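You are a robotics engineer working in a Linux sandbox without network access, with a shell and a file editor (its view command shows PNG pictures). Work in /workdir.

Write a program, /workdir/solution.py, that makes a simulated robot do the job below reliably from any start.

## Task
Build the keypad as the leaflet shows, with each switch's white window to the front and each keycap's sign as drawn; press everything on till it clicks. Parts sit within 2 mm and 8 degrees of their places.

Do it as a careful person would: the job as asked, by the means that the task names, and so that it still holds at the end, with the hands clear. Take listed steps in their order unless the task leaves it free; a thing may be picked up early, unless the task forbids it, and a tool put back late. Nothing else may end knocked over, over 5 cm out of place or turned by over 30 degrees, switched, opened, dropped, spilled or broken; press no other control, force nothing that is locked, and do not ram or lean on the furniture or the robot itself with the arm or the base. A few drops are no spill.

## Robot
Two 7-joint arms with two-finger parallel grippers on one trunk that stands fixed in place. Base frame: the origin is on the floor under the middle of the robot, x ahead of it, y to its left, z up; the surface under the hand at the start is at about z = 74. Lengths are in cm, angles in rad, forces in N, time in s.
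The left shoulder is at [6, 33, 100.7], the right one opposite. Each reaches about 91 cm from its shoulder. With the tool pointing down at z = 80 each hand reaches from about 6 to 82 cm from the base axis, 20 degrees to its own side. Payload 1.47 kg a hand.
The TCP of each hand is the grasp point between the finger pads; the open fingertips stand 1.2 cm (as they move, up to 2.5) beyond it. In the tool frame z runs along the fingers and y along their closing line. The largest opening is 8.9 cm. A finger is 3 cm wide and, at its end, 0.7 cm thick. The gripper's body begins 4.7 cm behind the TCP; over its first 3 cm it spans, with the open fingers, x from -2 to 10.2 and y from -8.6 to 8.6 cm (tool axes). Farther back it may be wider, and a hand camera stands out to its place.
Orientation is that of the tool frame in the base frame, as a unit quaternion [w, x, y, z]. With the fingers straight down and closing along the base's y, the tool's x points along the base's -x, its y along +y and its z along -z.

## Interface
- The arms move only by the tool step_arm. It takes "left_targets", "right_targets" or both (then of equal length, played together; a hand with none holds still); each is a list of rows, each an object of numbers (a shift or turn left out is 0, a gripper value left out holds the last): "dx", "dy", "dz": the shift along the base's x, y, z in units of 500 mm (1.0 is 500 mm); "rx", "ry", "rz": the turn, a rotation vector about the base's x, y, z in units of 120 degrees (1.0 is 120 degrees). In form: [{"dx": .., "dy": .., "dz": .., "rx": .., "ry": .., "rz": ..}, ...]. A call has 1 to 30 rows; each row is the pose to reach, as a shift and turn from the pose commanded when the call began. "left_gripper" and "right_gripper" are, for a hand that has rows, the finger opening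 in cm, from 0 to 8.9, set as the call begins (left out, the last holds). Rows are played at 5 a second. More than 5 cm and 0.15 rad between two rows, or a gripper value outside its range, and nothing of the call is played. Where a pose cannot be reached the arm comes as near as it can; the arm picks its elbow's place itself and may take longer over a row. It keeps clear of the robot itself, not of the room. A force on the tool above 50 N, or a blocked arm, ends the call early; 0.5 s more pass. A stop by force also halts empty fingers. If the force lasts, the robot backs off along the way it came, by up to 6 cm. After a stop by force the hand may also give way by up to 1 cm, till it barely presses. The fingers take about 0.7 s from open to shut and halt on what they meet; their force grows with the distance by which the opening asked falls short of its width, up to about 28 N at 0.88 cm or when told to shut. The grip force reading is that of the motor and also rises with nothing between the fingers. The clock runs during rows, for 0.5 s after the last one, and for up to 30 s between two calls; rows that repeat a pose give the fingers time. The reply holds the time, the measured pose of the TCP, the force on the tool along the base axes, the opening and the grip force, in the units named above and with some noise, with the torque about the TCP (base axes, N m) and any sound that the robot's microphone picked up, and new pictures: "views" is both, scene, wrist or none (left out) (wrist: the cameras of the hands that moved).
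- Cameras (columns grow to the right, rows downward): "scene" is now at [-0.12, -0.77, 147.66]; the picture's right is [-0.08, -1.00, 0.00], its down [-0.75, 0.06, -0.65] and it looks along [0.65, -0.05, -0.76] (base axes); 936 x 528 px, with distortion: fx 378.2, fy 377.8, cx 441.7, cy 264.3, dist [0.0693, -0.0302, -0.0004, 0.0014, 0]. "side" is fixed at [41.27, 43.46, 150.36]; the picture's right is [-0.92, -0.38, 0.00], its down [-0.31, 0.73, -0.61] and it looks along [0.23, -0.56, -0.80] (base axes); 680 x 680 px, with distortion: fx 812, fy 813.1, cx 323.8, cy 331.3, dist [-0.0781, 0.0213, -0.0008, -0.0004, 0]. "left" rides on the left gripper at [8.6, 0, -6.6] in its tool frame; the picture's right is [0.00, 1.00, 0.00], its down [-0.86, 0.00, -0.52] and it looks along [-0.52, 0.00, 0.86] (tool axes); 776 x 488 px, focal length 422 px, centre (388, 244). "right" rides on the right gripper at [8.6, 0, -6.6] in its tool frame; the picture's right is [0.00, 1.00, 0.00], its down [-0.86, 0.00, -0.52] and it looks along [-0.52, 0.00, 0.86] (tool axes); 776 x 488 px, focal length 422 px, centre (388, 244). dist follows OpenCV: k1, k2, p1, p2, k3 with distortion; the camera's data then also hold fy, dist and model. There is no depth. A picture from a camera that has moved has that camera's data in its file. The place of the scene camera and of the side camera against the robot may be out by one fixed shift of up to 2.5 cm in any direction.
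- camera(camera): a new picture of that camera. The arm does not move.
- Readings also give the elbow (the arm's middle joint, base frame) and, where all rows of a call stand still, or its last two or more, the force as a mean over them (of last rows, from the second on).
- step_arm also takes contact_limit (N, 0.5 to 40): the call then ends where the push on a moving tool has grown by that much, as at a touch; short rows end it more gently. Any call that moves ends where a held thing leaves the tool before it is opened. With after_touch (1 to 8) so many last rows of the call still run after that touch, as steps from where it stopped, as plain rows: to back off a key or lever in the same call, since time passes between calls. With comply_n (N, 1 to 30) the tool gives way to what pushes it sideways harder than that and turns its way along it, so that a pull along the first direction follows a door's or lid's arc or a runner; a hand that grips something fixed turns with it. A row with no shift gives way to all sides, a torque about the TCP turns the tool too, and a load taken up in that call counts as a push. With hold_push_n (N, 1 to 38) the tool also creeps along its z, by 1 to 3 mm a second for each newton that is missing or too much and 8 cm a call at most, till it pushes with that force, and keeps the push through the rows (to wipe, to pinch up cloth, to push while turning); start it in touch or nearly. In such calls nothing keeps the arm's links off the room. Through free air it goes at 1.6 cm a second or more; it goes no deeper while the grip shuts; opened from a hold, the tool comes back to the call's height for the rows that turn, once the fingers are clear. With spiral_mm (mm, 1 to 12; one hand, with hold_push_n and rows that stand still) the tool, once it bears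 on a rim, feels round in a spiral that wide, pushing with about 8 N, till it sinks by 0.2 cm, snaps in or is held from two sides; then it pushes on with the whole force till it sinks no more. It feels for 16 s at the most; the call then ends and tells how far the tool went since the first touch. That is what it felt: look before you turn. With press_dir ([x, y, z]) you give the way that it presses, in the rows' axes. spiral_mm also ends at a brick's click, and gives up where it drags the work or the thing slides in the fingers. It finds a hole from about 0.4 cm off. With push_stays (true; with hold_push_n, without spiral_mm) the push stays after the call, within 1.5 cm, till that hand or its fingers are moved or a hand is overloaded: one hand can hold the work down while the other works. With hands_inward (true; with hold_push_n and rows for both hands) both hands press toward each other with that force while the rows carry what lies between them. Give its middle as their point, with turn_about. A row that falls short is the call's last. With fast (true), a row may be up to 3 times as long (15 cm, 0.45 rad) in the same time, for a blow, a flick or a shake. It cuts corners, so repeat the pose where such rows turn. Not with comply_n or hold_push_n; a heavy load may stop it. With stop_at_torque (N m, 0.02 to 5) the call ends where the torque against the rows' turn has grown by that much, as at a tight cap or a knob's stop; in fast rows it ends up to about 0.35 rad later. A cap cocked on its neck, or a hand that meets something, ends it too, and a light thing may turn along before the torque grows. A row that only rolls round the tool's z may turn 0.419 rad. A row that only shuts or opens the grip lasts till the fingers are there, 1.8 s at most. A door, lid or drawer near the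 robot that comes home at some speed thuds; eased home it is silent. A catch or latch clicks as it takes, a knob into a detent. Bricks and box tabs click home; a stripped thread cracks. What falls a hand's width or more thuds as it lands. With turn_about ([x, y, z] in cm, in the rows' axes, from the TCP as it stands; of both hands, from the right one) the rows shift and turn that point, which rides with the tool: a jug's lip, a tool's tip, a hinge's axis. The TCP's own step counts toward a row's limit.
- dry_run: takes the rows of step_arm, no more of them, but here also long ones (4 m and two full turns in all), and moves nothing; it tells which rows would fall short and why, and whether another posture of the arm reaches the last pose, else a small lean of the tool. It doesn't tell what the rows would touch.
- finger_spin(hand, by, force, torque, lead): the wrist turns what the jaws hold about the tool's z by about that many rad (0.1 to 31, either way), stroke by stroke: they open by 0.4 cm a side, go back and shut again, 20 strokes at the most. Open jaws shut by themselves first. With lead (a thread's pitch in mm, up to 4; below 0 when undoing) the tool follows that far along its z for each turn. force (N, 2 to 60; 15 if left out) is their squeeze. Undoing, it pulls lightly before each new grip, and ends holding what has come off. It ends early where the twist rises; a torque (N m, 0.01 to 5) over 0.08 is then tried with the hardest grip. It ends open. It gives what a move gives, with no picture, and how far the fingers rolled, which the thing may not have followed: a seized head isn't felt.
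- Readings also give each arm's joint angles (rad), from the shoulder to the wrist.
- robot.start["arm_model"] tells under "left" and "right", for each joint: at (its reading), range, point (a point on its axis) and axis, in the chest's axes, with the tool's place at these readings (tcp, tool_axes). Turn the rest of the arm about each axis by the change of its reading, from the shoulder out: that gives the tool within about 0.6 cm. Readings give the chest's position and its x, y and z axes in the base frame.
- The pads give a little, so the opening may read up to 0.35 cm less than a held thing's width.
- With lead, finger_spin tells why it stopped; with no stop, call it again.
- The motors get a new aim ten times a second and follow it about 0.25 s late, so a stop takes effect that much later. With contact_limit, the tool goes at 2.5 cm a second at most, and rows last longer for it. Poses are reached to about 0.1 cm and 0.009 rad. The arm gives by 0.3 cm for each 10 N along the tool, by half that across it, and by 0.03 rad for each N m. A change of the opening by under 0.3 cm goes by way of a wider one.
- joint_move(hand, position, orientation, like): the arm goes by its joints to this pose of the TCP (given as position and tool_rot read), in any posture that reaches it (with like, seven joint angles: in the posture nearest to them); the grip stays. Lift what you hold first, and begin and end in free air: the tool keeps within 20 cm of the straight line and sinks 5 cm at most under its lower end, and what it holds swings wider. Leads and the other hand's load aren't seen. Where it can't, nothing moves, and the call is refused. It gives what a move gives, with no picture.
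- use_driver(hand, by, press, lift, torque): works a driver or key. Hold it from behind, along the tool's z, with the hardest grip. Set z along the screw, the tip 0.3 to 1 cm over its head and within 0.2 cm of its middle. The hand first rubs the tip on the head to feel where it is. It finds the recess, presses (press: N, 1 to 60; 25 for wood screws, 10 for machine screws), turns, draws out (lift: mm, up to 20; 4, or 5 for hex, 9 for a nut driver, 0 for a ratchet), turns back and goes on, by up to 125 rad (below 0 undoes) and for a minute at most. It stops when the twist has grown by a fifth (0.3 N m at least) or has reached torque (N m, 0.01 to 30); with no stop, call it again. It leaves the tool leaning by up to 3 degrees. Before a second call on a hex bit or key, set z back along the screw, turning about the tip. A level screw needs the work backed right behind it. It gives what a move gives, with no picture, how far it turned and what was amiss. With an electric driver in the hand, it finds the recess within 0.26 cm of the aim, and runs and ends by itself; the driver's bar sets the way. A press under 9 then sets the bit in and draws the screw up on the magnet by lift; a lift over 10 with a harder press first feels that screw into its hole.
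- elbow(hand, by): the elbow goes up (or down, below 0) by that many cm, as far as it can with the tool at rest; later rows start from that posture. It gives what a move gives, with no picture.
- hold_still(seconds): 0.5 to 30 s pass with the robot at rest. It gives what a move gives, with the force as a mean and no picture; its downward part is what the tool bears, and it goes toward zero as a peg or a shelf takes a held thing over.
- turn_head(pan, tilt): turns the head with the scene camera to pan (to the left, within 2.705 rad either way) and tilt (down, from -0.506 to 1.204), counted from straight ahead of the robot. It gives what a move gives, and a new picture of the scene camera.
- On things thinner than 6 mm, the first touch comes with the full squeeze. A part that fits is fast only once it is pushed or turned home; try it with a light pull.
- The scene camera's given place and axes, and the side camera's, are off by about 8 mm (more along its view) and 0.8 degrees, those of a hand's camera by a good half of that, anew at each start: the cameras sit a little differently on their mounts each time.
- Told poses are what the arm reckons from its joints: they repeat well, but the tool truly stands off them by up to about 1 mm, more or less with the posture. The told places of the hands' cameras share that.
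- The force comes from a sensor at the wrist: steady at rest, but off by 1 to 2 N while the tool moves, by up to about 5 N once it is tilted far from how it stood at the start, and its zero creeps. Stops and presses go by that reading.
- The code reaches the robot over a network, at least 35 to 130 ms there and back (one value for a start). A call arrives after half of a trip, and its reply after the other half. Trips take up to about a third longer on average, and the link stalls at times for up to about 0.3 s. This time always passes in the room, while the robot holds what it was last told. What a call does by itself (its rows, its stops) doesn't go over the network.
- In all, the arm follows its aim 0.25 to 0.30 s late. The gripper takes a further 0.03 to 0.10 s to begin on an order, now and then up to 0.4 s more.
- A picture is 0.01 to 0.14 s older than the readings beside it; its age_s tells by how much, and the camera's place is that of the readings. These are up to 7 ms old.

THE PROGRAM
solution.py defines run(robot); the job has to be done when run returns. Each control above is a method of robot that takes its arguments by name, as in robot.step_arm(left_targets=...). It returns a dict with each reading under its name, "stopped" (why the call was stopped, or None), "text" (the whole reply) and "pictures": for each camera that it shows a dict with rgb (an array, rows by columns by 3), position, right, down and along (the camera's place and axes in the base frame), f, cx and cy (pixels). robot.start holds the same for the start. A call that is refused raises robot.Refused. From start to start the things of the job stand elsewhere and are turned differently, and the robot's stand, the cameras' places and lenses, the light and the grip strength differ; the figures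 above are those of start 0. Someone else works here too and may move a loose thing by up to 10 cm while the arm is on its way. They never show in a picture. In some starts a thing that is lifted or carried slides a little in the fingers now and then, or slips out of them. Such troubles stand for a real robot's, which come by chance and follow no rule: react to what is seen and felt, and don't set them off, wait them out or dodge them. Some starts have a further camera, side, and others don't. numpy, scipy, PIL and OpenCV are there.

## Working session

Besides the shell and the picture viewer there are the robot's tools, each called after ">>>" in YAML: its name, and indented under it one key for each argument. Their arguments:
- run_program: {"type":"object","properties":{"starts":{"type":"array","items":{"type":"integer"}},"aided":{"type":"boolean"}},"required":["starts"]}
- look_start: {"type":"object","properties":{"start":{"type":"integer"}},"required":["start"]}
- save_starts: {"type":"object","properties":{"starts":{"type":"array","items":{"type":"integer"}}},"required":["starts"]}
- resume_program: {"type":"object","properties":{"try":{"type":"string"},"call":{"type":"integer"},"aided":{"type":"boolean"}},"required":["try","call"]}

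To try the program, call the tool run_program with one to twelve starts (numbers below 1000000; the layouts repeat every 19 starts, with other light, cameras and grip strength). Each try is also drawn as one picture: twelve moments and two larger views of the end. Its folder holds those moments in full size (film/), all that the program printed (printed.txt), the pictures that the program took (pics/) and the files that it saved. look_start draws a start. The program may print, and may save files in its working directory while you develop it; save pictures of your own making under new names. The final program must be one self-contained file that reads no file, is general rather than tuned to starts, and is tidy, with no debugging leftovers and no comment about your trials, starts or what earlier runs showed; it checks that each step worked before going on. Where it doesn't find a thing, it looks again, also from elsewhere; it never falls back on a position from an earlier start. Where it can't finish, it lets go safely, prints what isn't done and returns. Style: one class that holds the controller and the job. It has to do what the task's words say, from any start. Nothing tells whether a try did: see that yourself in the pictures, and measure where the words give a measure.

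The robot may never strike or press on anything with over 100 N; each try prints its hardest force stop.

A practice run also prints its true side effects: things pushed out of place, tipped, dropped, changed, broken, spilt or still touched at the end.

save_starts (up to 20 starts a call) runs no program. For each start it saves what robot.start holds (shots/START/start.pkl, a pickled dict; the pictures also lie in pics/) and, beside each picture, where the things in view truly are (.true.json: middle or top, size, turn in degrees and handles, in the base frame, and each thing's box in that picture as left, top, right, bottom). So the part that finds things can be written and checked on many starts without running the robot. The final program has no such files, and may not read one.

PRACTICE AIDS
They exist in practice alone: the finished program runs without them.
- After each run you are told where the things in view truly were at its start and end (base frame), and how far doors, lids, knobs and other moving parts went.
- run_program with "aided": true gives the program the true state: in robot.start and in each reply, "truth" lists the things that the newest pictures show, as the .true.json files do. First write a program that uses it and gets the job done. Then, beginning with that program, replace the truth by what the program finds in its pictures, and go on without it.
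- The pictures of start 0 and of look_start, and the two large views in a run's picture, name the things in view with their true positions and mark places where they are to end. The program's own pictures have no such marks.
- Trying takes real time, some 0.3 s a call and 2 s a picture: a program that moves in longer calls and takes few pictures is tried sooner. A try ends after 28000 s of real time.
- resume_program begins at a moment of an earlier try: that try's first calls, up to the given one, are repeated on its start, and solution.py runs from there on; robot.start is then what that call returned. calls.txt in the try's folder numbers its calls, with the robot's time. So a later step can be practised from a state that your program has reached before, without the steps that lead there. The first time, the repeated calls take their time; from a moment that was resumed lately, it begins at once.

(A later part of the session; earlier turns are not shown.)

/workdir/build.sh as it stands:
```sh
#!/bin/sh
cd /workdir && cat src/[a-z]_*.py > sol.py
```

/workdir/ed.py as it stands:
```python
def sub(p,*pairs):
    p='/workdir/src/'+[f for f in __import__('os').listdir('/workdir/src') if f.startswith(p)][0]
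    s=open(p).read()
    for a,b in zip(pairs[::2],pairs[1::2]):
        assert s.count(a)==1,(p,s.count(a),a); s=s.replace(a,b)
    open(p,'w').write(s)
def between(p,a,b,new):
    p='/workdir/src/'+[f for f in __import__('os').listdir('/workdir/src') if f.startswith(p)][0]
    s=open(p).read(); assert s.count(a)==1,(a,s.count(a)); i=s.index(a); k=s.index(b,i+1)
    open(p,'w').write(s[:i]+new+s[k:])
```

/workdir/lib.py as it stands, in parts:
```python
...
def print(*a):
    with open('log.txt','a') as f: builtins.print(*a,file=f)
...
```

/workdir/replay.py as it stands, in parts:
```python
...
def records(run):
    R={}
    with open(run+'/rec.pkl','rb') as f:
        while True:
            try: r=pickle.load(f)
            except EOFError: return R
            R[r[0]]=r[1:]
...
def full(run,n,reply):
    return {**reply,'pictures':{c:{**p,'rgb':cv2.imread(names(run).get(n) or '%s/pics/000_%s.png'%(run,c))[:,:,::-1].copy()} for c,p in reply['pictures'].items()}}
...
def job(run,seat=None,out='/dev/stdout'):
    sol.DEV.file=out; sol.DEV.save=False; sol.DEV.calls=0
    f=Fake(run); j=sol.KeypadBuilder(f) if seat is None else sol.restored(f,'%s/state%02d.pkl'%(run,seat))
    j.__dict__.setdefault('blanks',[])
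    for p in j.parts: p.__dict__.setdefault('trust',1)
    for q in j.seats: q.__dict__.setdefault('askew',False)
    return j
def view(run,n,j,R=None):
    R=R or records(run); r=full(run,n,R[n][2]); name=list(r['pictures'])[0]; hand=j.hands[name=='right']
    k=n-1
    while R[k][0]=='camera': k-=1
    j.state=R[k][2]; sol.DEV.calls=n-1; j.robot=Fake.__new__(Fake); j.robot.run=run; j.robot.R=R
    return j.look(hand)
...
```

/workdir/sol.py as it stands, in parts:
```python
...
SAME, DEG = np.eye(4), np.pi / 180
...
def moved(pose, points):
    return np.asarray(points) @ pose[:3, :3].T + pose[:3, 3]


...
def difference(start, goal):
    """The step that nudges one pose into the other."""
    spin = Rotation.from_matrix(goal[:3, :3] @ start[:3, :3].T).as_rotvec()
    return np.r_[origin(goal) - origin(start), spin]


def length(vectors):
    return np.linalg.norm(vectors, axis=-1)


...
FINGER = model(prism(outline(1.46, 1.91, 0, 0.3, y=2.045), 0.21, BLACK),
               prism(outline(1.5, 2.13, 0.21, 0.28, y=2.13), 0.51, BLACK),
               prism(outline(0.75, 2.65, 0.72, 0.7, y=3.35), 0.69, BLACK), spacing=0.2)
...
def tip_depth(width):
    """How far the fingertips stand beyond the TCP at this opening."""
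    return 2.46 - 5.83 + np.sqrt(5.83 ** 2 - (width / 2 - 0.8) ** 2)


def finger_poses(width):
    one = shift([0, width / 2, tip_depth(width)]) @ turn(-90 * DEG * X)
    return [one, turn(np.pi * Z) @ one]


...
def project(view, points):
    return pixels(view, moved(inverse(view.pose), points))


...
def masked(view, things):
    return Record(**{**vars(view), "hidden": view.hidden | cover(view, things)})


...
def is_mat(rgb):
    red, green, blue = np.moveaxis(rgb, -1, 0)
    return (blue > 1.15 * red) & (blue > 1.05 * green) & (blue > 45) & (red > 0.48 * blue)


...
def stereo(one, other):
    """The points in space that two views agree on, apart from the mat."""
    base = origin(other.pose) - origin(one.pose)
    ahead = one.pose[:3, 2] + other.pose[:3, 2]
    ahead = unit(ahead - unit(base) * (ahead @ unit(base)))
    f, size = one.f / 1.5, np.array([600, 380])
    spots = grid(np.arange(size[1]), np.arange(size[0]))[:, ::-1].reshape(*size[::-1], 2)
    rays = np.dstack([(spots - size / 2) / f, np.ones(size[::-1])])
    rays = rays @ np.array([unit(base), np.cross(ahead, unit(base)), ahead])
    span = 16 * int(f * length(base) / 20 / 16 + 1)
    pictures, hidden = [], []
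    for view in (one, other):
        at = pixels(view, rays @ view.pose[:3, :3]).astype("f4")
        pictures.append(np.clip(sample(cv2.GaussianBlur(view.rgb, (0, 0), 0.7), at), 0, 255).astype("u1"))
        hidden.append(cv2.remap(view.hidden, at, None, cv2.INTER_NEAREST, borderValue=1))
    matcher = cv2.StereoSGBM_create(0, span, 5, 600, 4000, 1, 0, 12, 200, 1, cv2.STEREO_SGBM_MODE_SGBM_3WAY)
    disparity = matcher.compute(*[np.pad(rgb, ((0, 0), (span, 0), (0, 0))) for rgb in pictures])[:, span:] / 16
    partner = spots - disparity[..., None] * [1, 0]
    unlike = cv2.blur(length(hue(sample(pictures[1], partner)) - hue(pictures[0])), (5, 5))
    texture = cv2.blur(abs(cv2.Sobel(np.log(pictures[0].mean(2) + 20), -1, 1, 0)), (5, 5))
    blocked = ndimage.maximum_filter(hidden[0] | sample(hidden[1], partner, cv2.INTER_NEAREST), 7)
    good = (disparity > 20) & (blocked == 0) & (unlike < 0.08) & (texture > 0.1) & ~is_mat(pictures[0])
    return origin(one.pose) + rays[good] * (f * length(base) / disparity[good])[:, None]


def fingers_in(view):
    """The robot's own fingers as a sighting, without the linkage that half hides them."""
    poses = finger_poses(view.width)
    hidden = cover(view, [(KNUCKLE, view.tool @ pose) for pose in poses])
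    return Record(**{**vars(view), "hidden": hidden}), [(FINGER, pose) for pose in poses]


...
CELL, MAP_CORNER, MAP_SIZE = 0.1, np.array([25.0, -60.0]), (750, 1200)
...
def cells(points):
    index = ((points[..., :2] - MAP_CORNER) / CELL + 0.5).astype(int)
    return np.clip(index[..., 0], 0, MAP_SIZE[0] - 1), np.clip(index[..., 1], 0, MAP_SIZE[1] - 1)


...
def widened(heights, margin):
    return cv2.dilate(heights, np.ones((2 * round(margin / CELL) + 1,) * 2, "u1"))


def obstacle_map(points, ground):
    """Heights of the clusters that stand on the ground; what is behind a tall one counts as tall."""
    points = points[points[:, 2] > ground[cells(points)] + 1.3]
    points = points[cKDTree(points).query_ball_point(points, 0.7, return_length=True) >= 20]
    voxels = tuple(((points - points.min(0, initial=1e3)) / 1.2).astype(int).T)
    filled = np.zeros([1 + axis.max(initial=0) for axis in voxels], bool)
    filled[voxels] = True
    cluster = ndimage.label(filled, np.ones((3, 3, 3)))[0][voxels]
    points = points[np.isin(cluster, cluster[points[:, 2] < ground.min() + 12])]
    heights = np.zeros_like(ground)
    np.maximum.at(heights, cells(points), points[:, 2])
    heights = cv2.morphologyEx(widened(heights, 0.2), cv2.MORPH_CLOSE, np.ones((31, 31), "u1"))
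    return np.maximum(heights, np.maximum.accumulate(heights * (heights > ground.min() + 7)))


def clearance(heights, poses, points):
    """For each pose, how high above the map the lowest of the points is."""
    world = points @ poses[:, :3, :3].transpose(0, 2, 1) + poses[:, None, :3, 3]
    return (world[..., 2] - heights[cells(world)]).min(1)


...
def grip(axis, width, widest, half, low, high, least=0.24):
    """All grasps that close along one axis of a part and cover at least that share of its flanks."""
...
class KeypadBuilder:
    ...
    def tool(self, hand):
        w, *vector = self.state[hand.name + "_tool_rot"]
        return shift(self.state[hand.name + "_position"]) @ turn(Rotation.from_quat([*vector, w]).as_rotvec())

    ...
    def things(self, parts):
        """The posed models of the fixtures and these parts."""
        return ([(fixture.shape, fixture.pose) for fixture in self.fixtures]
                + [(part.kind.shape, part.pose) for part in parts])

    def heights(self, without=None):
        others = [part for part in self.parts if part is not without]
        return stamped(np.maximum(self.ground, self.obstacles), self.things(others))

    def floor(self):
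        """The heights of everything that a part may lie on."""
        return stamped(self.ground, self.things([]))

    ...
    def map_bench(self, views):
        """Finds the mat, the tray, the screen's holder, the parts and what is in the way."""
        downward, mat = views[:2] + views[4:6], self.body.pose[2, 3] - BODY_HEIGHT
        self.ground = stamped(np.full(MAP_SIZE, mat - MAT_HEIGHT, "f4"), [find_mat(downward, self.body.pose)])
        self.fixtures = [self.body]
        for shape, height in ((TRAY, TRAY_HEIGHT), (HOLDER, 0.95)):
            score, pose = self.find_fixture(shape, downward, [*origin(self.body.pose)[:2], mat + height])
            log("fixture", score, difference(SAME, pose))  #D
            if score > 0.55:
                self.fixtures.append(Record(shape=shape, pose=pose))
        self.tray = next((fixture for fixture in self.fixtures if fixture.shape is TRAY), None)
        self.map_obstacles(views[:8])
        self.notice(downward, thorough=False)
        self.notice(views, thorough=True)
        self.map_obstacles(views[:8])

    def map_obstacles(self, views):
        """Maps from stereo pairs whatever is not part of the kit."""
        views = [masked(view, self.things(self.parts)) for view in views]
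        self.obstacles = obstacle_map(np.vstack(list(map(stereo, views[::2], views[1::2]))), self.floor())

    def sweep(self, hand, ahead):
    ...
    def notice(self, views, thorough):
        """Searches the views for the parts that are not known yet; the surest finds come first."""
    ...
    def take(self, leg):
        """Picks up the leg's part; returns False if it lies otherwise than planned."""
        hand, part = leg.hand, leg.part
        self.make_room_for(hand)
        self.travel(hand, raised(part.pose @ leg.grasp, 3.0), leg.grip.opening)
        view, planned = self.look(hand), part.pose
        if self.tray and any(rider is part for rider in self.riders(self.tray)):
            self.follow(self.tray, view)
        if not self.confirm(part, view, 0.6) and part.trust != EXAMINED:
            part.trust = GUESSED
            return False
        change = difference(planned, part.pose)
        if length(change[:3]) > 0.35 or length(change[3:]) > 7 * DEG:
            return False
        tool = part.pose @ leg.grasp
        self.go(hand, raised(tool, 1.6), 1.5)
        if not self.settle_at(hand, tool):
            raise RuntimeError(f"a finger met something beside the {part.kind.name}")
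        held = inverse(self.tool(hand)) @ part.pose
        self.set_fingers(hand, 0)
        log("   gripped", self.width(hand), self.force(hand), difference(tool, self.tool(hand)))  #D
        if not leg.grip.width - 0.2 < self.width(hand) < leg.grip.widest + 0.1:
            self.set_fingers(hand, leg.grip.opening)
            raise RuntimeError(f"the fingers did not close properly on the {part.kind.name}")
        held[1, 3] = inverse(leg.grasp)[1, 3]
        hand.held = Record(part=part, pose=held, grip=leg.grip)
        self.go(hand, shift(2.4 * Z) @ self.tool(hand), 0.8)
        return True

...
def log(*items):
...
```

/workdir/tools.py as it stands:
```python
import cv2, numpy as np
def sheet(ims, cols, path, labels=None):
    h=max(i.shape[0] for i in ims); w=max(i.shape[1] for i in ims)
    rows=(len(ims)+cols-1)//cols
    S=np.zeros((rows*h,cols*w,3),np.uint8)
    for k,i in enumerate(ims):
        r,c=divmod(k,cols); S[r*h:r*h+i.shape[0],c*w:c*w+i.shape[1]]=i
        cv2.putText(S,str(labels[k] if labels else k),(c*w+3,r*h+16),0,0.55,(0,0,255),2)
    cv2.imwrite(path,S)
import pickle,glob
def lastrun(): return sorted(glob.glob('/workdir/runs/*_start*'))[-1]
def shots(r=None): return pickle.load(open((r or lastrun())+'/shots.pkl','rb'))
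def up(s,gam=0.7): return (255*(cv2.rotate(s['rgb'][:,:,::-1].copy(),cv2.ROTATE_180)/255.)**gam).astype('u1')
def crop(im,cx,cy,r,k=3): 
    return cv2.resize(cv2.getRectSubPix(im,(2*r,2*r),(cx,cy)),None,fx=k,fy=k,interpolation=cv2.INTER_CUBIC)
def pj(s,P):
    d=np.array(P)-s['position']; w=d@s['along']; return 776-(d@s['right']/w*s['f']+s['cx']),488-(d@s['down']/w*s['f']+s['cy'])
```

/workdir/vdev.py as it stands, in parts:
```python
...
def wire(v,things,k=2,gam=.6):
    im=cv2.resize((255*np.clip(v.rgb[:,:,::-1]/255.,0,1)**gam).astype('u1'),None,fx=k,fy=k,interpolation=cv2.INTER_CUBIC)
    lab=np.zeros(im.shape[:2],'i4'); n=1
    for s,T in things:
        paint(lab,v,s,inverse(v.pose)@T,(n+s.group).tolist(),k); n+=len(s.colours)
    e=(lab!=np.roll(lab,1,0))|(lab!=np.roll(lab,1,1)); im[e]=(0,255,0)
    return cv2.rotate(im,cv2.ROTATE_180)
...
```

View /workdir/runs/017_start35/film.png

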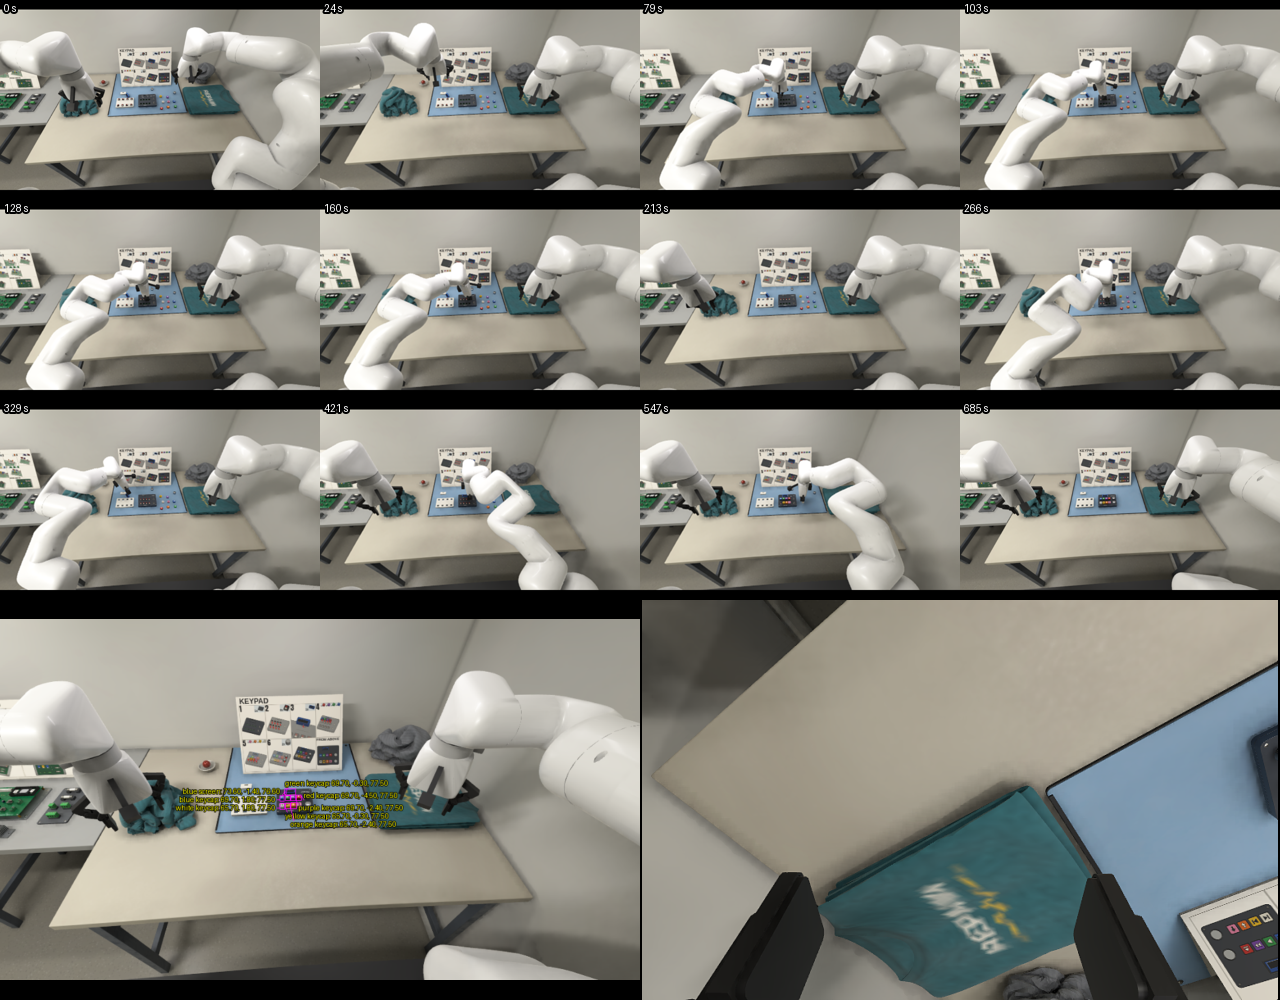

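```bash
cd /workdir && export OMP_NUM_THREADS=1; cat > t_b37.py <<'E'
import replay,numpy as np,cv2,time
from sol import *
from vdev import wire
from tools import sheet
np.set_printoptions(precision=2,suppress=True)
run='runs/017_start37'; j=replay.job(run,10,'/dev/null'); R=replay.records(run)
for p in j.parts:
    if not p.seated: print(p.kind.name,difference(SAME,p.pose))
for n in range(237,243): print(n,R[n][0],R[n][2]['right_position'],R[n][2]['right_tool_rot'],R[n][2]['right_force'],R[n][2]['right_moment'],R[n][2]['right_gripper_width'])
v=replay.view(run,238,j,R)
j.state=R[240][2]; T=j.tool(j.hands[1]); print(T); print(j.hands[1].mount)
im=wire(v,j.things([p for p in j.parts if not p.seated])[3:]+[(FINGER,T@f) for f in finger_poses(2.6)][:0],k=2)
for s in (-1,1):
    pts=moved(T,[[x,s*y,tip_depth(2.6)] for x,y in ((-1.5,1.3),(1.5,1.3),(1.5,2.02),(-1.5,2.02))]); print(pts)
    q=project(v,pts)*2; q=np.array([im.shape[1],im.shape[0]])-q
    cv2.polylines(im,[q.astype('i4')],True,(0,0,255),1)
cv2.imwrite('v/b37.png',im)
E
python t_b37.py
cat > t_a35.py <<'E'
import replay,numpy as np,cv2,time
from sol import *
run='runs/017_start35'; j=replay.job(run,18,'/dev/null')
h=np.maximum(j.ground,j.obstacles); H=j.heights()
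def pic(h):
    a=h[300:700,300:900][::-1,::-1]; return cv2.applyColorMap(np.clip((a-74)*20,0,255).astype('u1'),cv2.COLORMAP_JET)
cv2.imwrite('v/a35.png',np.hstack([pic(h),pic(H)]))
for p in j.parts:
    if not p.seated: print(p.kind.name,difference(SAME,p.pose),p.trust)
E
python t_a35.py; grep "knob" runs/017_start35/log.txt | head -4
```

```text
orange keycap [ 51.03 -29.59  74.7   -0.     0.     2.59]
purple keycap [ 62.63 -29.06  74.7   -0.    -0.     1.4 ]
blue keycap [ 57.64 -33.27  74.7   -0.     0.     0.08]
green keycap [ 51.53 -33.29  74.7   -0.     0.    -1.52]
pink keycap [ 59.13 -29.46  74.7   -0.    -0.    -0.1 ]
yellow keycap [ 62.63 -24.86  74.7    0.    -0.    -1.46]
white keycap [ 57.63 -24.86  74.7    0.     0.    -0.07]
knob [ 71.97 -21.76  74.7   -0.     0.    -0.  ]
knob [ 71.95 -34.25  74.7    0.     0.     0.  ]
237 step_arm [61.82, -28.95, 80.53] [0.002, 0.996, -0.087, -0.001] [-0.1, 0.0, 0.3] [0.02, -0.02, -0.02] 2.52
knob [ 8.24049836e+01 -7.45915271e+00  7.46460386e+01 -7.49730829e-04
  5.96398339e-04 -1.00400725e-08] 1
  28   40.0    noticed knob 0.86 1 [82.40 -7.46 74.65 -0.001 0.001 -0.000]
  28   40.0    noticed knob 0.80 1 [77.02 -25.22 74.65 0.001 0.001 0.000]
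 443  562.4 plan knob right cost 0.85 from [77.02 -25.22 74.65] 0.07 to [69.75 -7.89 76.65] 0.00 leans 4.93 5.00 own 0.57
 469  602.6    examined knob 0.84 2 [82.27 -7.46 75.62] was [82.41 -7.46 75.38] tilt 1.72Traceback (most recent call last):
  File "/workdir/t_b37.py", line 9, in <module>
    for n in range(237,243): print(n,R[n][0],R[n][2]['right_position'],R[n][2]['right_tool_rot'],R[n][2]['right_force'],R[n][2]['right_moment'],R[n][2]['right_gripper_width'])
                                             ~~~~~~~^^^^^^^^^^^^^^^^^^
KeyError: 'right_position'
```

View /workdir/v/b37.png

```text
The path /workdir/v/b37.png does not exist. Please provide a valid path.
```

View /workdir/v/a35.png

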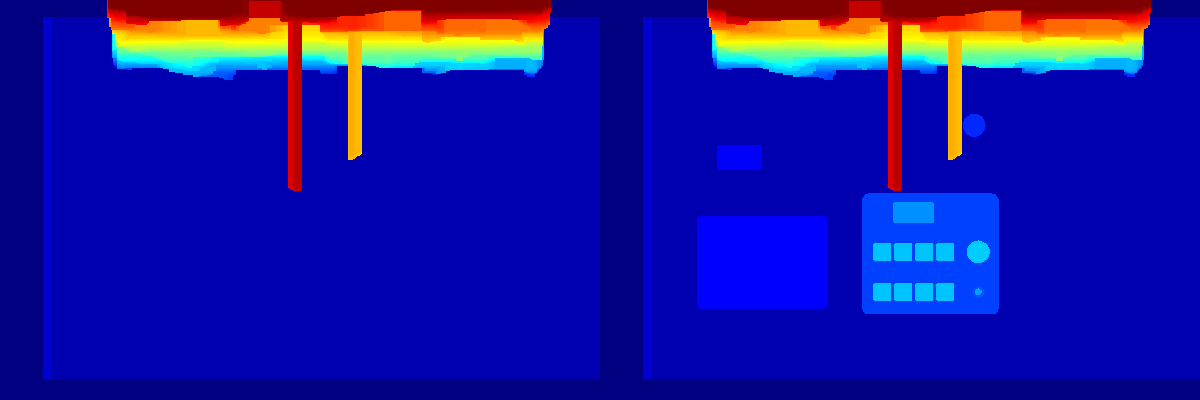

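```bash
cd /workdir && export OMP_NUM_THREADS=1; sed -i 's/for n in range(237,243)/for n in (237,239,240,241)/' t_b37.py; python t_b37.py | tail -22; cat > t_maps.py <<'E'
import replay,numpy as np,cv2,glob,sys
from sol import *
from tools import sheet
ims=[];labs=[]
for run in sorted(glob.glob('runs/01[1467]_*')):
    j=replay.job(run,0,'/dev/null'); a=j.heights()[50:750,200:1100][::-1,::-1]
    ims.append(cv2.resize(cv2.applyColorMap(np.clip((a-74)*20,0,255).astype('u1'),cv2.COLORMAP_JET),(270,210),interpolation=cv2.INTER_AREA)); labs.append(run[5:])
sheet(ims,6,'v/maps.png',labs)
E
python t_maps.py
```

```text
pink keycap [ 59.13 -29.46  74.7   -0.    -0.    -0.1 ]
yellow keycap [ 62.63 -24.86  74.7    0.    -0.    -1.46]
white keycap [ 57.63 -24.86  74.7    0.     0.    -0.07]
knob [ 71.97 -21.76  74.7   -0.     0.    -0.  ]
knob [ 71.95 -34.25  74.7    0.     0.     0.  ]
237 step_arm [61.82, -28.95, 80.53] [0.002, 0.996, -0.087, -0.001] [-0.1, 0.0, 0.3] [0.02, -0.02, -0.02] 2.52
239 step_arm [61.71, -28.91, 79.08] [-0.002, 0.996, -0.087, 0.005] [0.0, 0.0, 0.2] [-0.01, 0.0, -0.01] 2.52
240 step_arm [61.71, -28.82, 78.24] [0.002, 0.996, -0.087, 0.0] [0.0, -0.2, 0.9] [0.03, 0.01, -0.01] 2.52
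241 step_arm [61.61, -28.78, 80.69] [0.001, 0.996, -0.087, 0.001] [0.0, 0.0, 0.1] [0.02, 0.0, -0.01] 2.52
[[  0.98  -0.17  -0.    61.71]
 [ -0.17  -0.98  -0.   -28.82]
 [  0.     0.    -1.    78.24]
 [  0.     0.     0.     1.  ]]
[-0.03  0.06 -0.04 -0.    0.    0.  ]
[[ 60.46 -27.29  75.8 ]
 [ 63.41 -27.81  75.8 ]
 [ 63.54 -27.1   75.79]
 [ 60.58 -26.58  75.79]]
[[ 60.01 -29.85  75.81]
 [ 62.96 -30.37  75.81]
 [ 62.84 -31.08  75.81]
 [ 59.88 -30.56  75.81]]
```

View /workdir/v/maps.png

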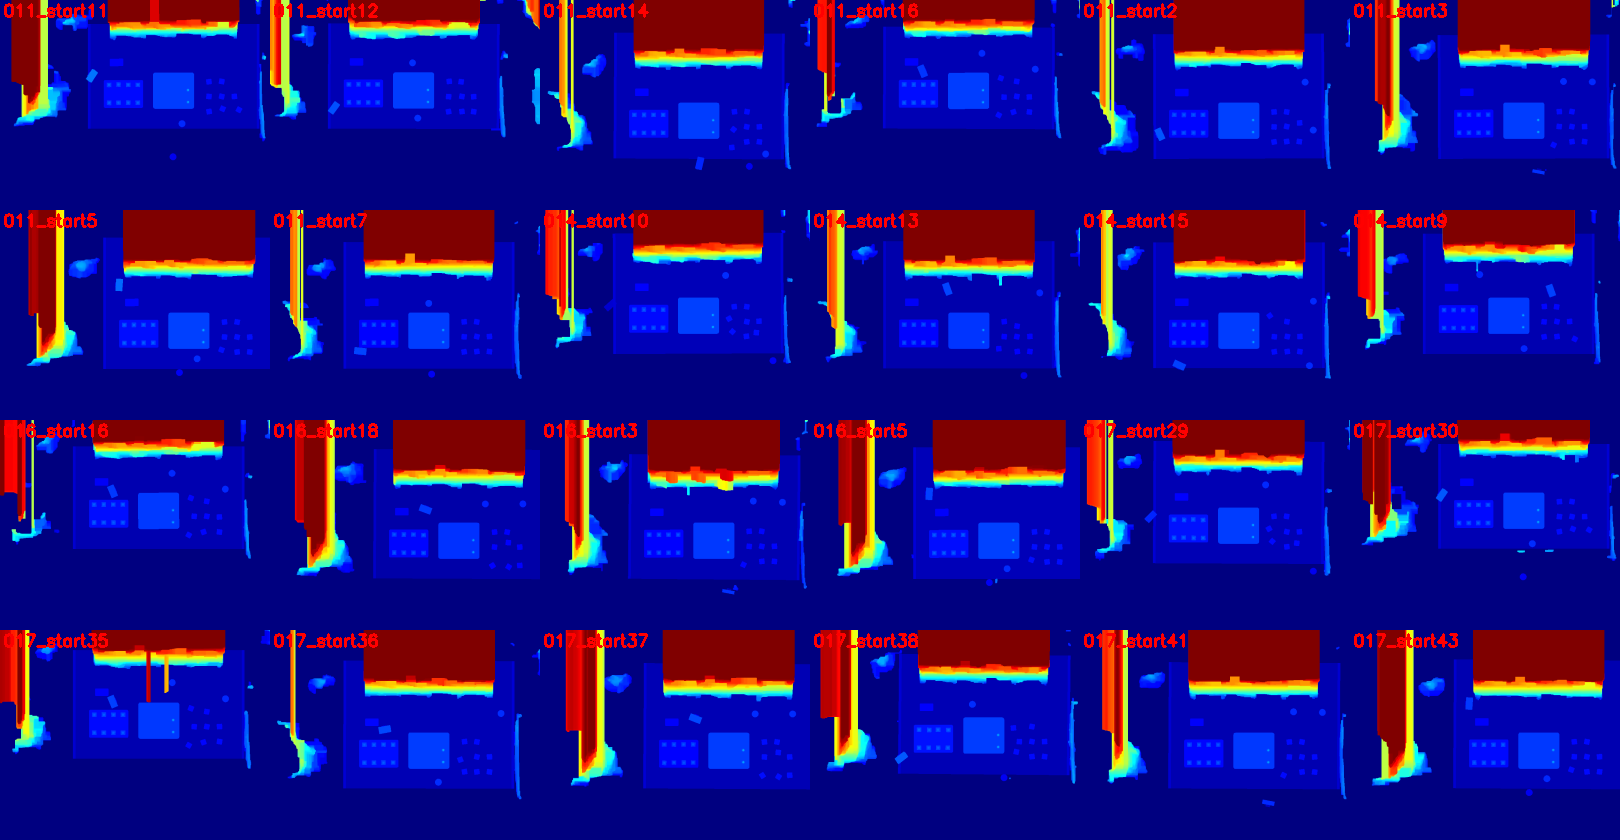

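View /workdir/v/b37.png

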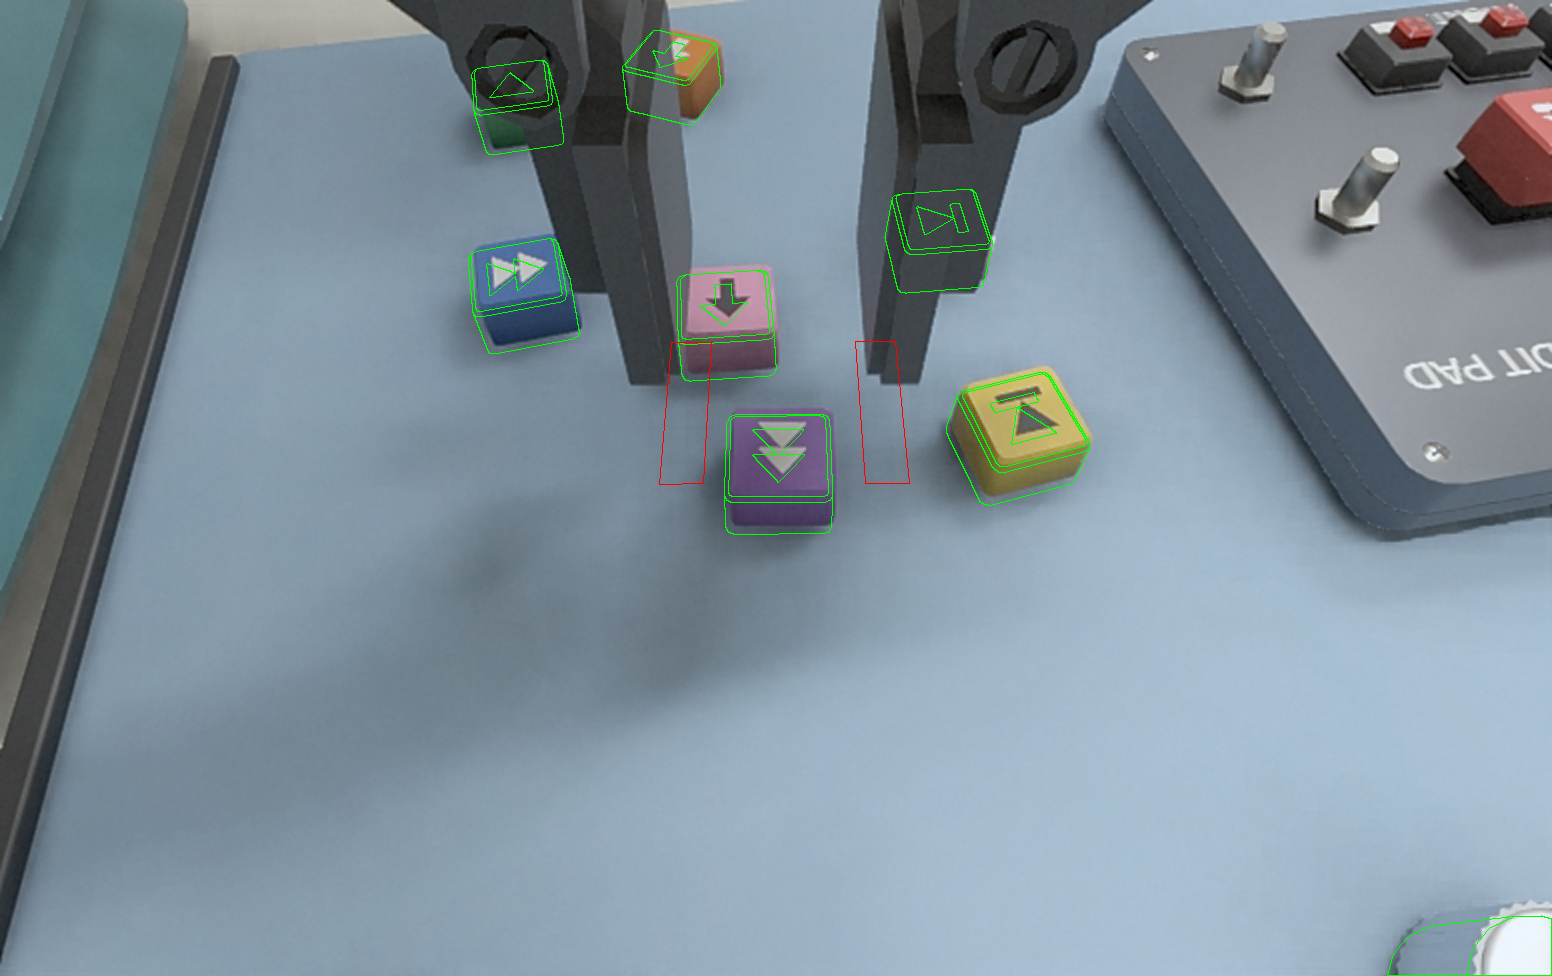

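```bash
cd /workdir && export OMP_NUM_THREADS=1; python - <<'E'
from ed import *
sub('d','''def fingers_in(view):''','''def shows_mat(view, points):
    """For each point, whether the view looks through it onto the bare mat."""
    mat = cv2.erode((is_mat(view.rgb) & (view.hidden == 0)).astype("u1"), np.ones((7, 7), "u1"))
    return ndimage.map_coordinates(mat, project(view, points).T[::-1], order=0)


def fingers_in(view):''')
sub('f','''        self.map_obstacles(views[:8])
        self.notice(downward''','''        self.map_obstacles(views)
        self.notice(downward''',
'''        self.map_obstacles(views[:8])

''','''        self.map_obstacles(views)

''',
'''        """Maps from stereo pairs whatever is not part of the kit."""
''','''        """Maps whatever is not part of the kit; the first eight views are stereo pairs."""
''',
'''        self.obstacles = obstacle_map(np.vstack(list(map(stereo, views[::2], views[1::2]))), self.floor())
''','''        points = np.vstack(list(map(stereo, views[0:8:2], views[1:8:2])))
        points = points[sum(shows_mat(view, points) for view in views) < 2]
        self.obstacles = obstacle_map(points, self.floor())
''',
'''        change = difference(planned, part.pose)
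        if length(change[:3]) > 0.35 or length(change[3:]) > 7 * DEG:
            return False
        tool = part.pose @ leg.grasp
''','''        change, tool = difference(planned, part.pose), part.pose @ leg.grasp
        room = clearance(widened(self.heights(part), 0.1), tool[None], leg.grip.points)[0]
        if length(change[:3]) > 0.35 or length(change[3:]) > 7 * DEG or room < -0.05:
            log("   replan", change, room)  #D
            return False
''')
E
./build.sh; cat > t_maps2.py <<'E'
import replay,numpy as np,cv2,glob,sys,pickle,sol
from sol import *
from tools import sheet
from multiprocessing import Pool
def one(run):
    j=replay.job(run,0,'/dev/null'); R=replay.records(run)
    cams=[n for n in R if R[n][0]=='camera'][:12]
    views=[replay.view(run,n,j,R) for n in cams]
    old=j.obstacles.copy(); j.map_obstacles(views)
    a=j.heights()[50:750,200:1100][::-1,::-1]
    return cv2.resize(cv2.applyColorMap(np.clip((a-74)*20,0,255).astype('u1'),cv2.COLORMAP_JET),(270,210),interpolation=cv2.INTER_AREA)
runs=sorted(glob.glob('runs/01[1467]_*'))
with Pool(2) as p: ims=p.map(one,runs)
sheet(ims,6,'v/maps.png',[r[5:] for r in runs])
E
python t_maps2.py
```

```text
(no output)
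```

View /workdir/v/maps.png

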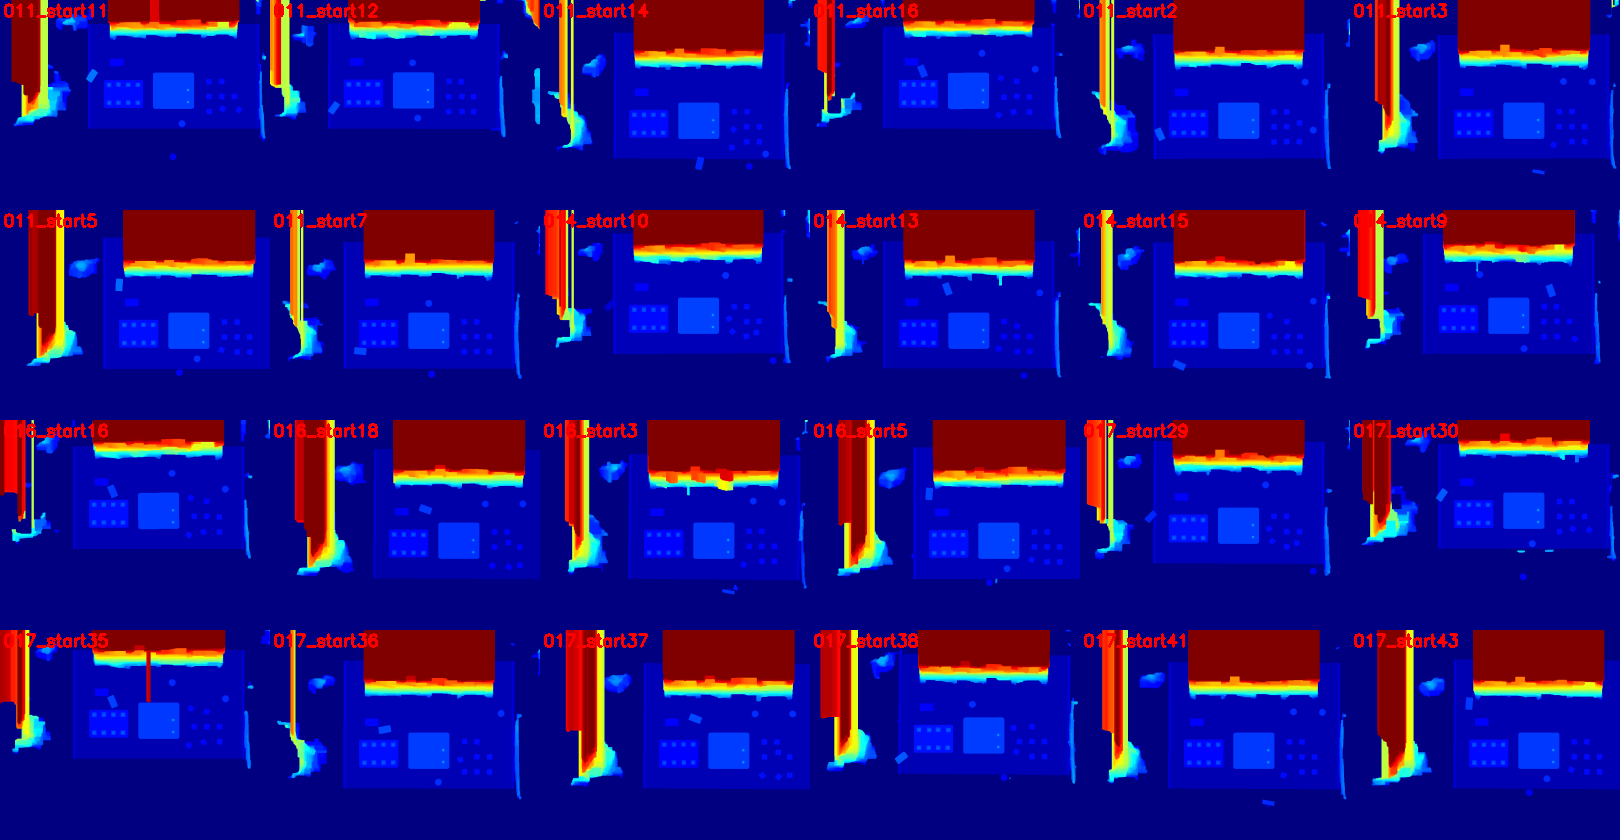

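```bash
cd /workdir && export OMP_NUM_THREADS=1; python - <<'E'
from ed import *
between('d','def shows_mat(view, points):','def fingers_in(view):','')
sub('f','''        points = np.vstack(list(map(stereo, views[0:8:2], views[1:8:2])))
        points = points[sum(shows_mat(view, points) for view in views) < 2]
        self.obstacles = obstacle_map(points, self.floor())
''','''        self.obstacles = obstacle_map(np.vstack(list(map(stereo, views[::2], views[1::2]))), self.floor())
''','''        self.map_obstacles(views)
        self.notice(downward''','''        self.map_obstacles(views[:8])
        self.notice(downward''',
'''        self.map_obstacles(views)

''','''        self.map_obstacles(views[:8])

''','''        """Maps whatever is not part of the kit; the first eight views are stereo pairs."""
''','''        """Maps from stereo pairs whatever is not part of the kit."""
''')
sub('d','''    texture = cv2.blur(abs(cv2.Sobel(np.log(pictures[0].mean(2) + 20), -1, 1, 0)), (5, 5))
''','''    shade = np.log(pictures[0].mean(2) + 20)
    texture = cv2.blur(abs(cv2.Sobel(shade, -1, 1, 0)) - 0.2 * abs(cv2.Sobel(shade, -1, 0, 1)), (5, 5))
''','texture > 0.1)','texture > 0.08)')
E
./build.sh; sed -i 's/\[:12\]/[:8]/' t_maps2.py; python t_maps2.py
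```

```text
(no output)
```

View /workdir/v/maps.png

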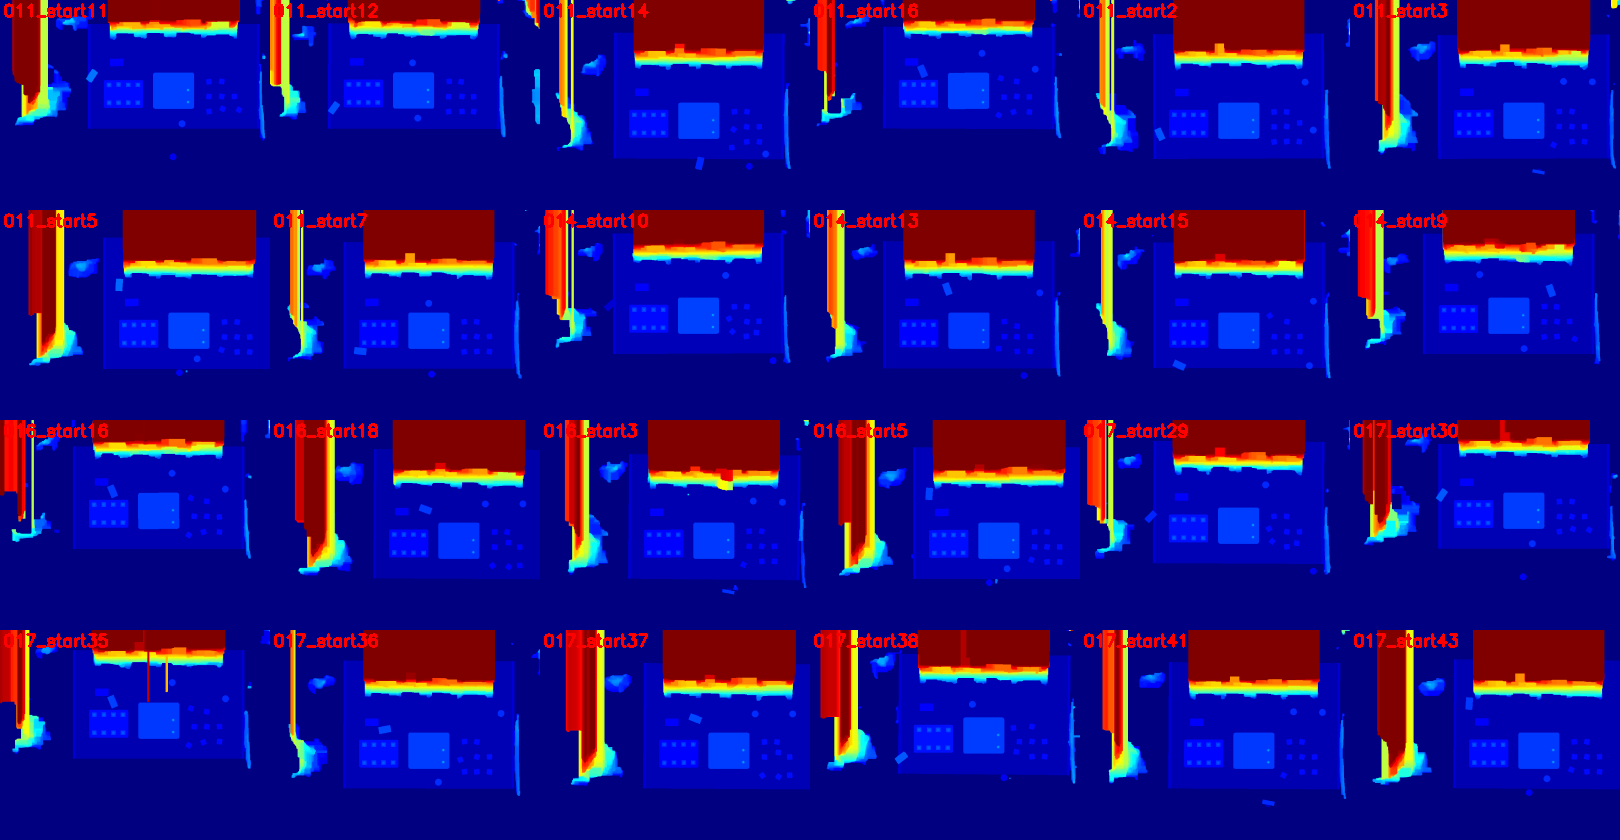

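```bash
cd /workdir && export OMP_NUM_THREADS=1; cat > t_maps3.py <<'E'
import replay,numpy as np,cv2,glob,sys,pickle,sol
from sol import *
from multiprocessing import Pool
np.set_printoptions(precision=1,suppress=True)
def one(run):
    j=replay.job(run,0,'/dev/null'); R=replay.records(run)
    cams=[n for n in R if R[n][0]=='camera'][:8]
    views=[masked(replay.view(run,n,j,R),j.things(j.parts)) for n in cams]
    points=np.vstack(list(map(stereo, views[::2], views[1::2]))); ground=j.floor()
    points = points[points[:, 2] > ground[cells(points)] + 1.3]
    points = points[cKDTree(points).query_ball_point(points, 0.7, return_length=True) >= 20]
    voxels = tuple(((points - points.min(0, initial=1e3)) / 1.2).astype(int).T)
    filled = np.zeros([1 + axis.max(initial=0) for axis in voxels], bool)
    filled[voxels] = True
    cluster = ndimage.label(filled, np.ones((3, 3, 3)))[0][voxels]
    out=[]
    for c in np.unique(cluster):
        p=points[cluster==c]
        if p[:,2].min()<86 and len(p)<600 and abs(p[:,1].mean())<45 and p[:,0].mean()<92: out.append('%s n%d %s low %.1f ext %s'%(run[5:],len(p),p.mean(0)[:2],p[:,2].min()-74,np.ptp(p,axis=0)))
    return out
runs=sorted(glob.glob('runs/01[1467]_*'))
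with Pool(2) as p: print('\n'.join(sum(p.map(one,runs),[])))
E
python t_maps3.py | awk '{print}' | sort -k6 -n | cut -c1-90 | head -70
```

```text
011_start11 n12 [ 78.1 -36.7] low 1.5 ext [0.6 0.3 0.4]
011_start11 n27 [ 80.9 -38. ] low 1.7 ext [1.4 0.6 2.3]
011_start12 n120 [ 81.6 -28.2] low 1.3 ext [2.5 1.8 2.3]
011_start16 n140 [75.6 43. ] low 4.8 ext [2.6 2.7 6. ]
011_start16 n19 [ 81.8 -33.1] low 1.4 ext [0.6 1.4 1.4]
011_start16 n22 [ 91.5 -31. ] low 1.3 ext [0.9 1.  0.5]
011_start3 n1 [ 71.9 -38.1] low 1.8 ext [0. 0. 0.]
011_start3 n7 [ 82.2 -23.4] low 8.8 ext [0.3 0.5 0.6]
011_start5 n13 [ 72.  -43.2] low 1.4 ext [0.4 0.4 0.5]
011_start5 n29 [ 89.6 -40.8] low 2.4 ext [1.1 1.2 0.9]
011_start5 n7 [ 46.2 -12.2] low 2.9 ext [0.3 0.1 0.4]
011_start7 n4 [ 71.9 -32.8] low 1.8 ext [0.2 0.1 0.2]
011_start7 n8 [ 88.5 -31.9] low 1.6 ext [0.4 0.3 0.5]
014_start15 n30 [ 86.6 -37. ] low 1.3 ext [1.4 1.1 0.5]
016_start16 n49 [ 81.3 -32.9] low 1.4 ext [1.2 1.7 2.2]
016_start18 n15 [ 89.4 -40.9] low 2.1 ext [0.5 0.9 0.6]
016_start3 n15 [ 90.2 -36.3] low 1.3 ext [0.7 1.  0.2]
016_start3 n2 [ 82.7 -42.3] low 1.7 ext [0.1 0.4 0.1]
016_start3 n40 [ 71.8 -37.8] low 1.2 ext [0.7 0.9 1. ]
016_start3 n67 [ 43.9 -15.3] low 1.3 ext [1.3 1.3 0.8]
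016_start5 n43 [ 46.2 -12.1] low 2.2 ext [1.1 0.5 0.8]
017_start29 n25 [ 76.4 -32.4] low 1.3 ext [0.9 0.7 0.9]
017_start30 n32 [ 77.1 -36.8] low 1.4 ext [2.  0.4 0.5]
017_start30 n52 [ 81.3 -38.1] low 1.4 ext [1.2 1.8 2.2]
017_start35 n30 [ 81.2 -33.2] low 1.3 ext [1.9 0.8 2.5]
017_start37 n2 [ 71.6 -42.8] low 1.8 ext [0.1 0.1 0.1]
017_start38 n1 [ 50.5 -16.7] low 2.8 ext [0. 0. 0.]
017_start38 n2 [ 64.5 -40.9] low 3.3 ext [0.2 0.1 0.1]
017_start38 n4 [ 64.3 -44.9] low 2.5 ext [1.  1.5 0.4]
017_start41 n40 [ 84.8 -41.7] low 1.3 ext [2.6 0.9 0.6]
017_start43 n9 [ 90.2 -41. ] low 1.3 ext [0.5 0.8 0.5]
014_start9 n24 [72.2 37.6] low 1.2 ext [0.6 0.7 0.3]
016_start18 n47 [50.  23.9] low 1.2 ext [0.9 1.1 0.4]
011_start12 n22 [72.3 43.7] low 1.3 ext [0.6 0.6 0.5]
011_start12 n515 [88.3 38.5] low 1.3 ext [6.4 7.6 3.3]
011_start14 n19 [50.3 43.9] low 1.3 ext [0.8 0.5 0.4]
011_start3 n25 [50.1 28.8] low 1.3 ext [0.5 0.7 0.3]
016_start5 n31 [54.4 15.7] low 1.3 ext [1.  0.4 0.3]
017_start30 n234 [77.5 37.3] low 1.3 ext [3.5 4.6 2.4]
017_start38 n17 [73.7 20.9] low 1.3 ext [1.1 0.3 0.4]
017_start38 n28 [69.4 20.9] low 1.3 ext [0.9 0.5 0.6]
017_start29 n116 [73.7 43.1] low 1.4 ext [2.5 3.9 2.7]
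011_start16 n103 [78.5 42.6] low 1.6 ext [1.2 3.5 2.9]
014_start15 n1 [91.4 25.8] low 1.6 ext [0. 0. 0.]
016_start16 n121 [78.3 42.5] low 1.8 ext [1.7 3.4 2.5]
011_start5 n287 [49.2 38.3] low 2.1 ext [2.  3.2 2.2]
017_start29 n571 [69.4 43.1] low 3.7 ext [6.7 6.  7.6]
016_start3 n1 [75.1  0.5] low 4.4 ext [0. 0. 0.]
016_start16 n245 [75.6 44.4] low 7.0 ext [3.5 8.  5.9]
017_start35 n9 [79.7 -5.6] low 8.6 ext [0.3 0.3 0.3]
016_start16 n588 [68.8 42.7] low 9.3 ext [5.1 2.2 3.9]
017_start35 n5 [76.3  0.5] low 11.6 ext [0.2 0.2 0.4]
```

```bash
cd /workdir && export OMP_NUM_THREADS=1; python - <<'E'
from ed import *
sub('e','''    points = points[np.isin(cluster, cluster[points[:, 2] < ground.min() + 12])]
''','''    standing = np.isin(cluster, cluster[points[:, 2] < ground.min() + 12])
    points = points[standing & (np.bincount(cluster)[cluster] > 50)]
''','''"""Heights of the clusters that stand on the ground; what is behind a tall one counts as tall."""''',
'''"""Heights of the larger clusters that stand on the ground; what is behind a tall one counts as tall."""''')
E
./build.sh; python t_maps2.py; python -c "
from sol import *
print(obstacle_map(np.zeros((0,3)),np.full(MAP_SIZE,74,'f4')).max())"
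```

```text
0.0
```

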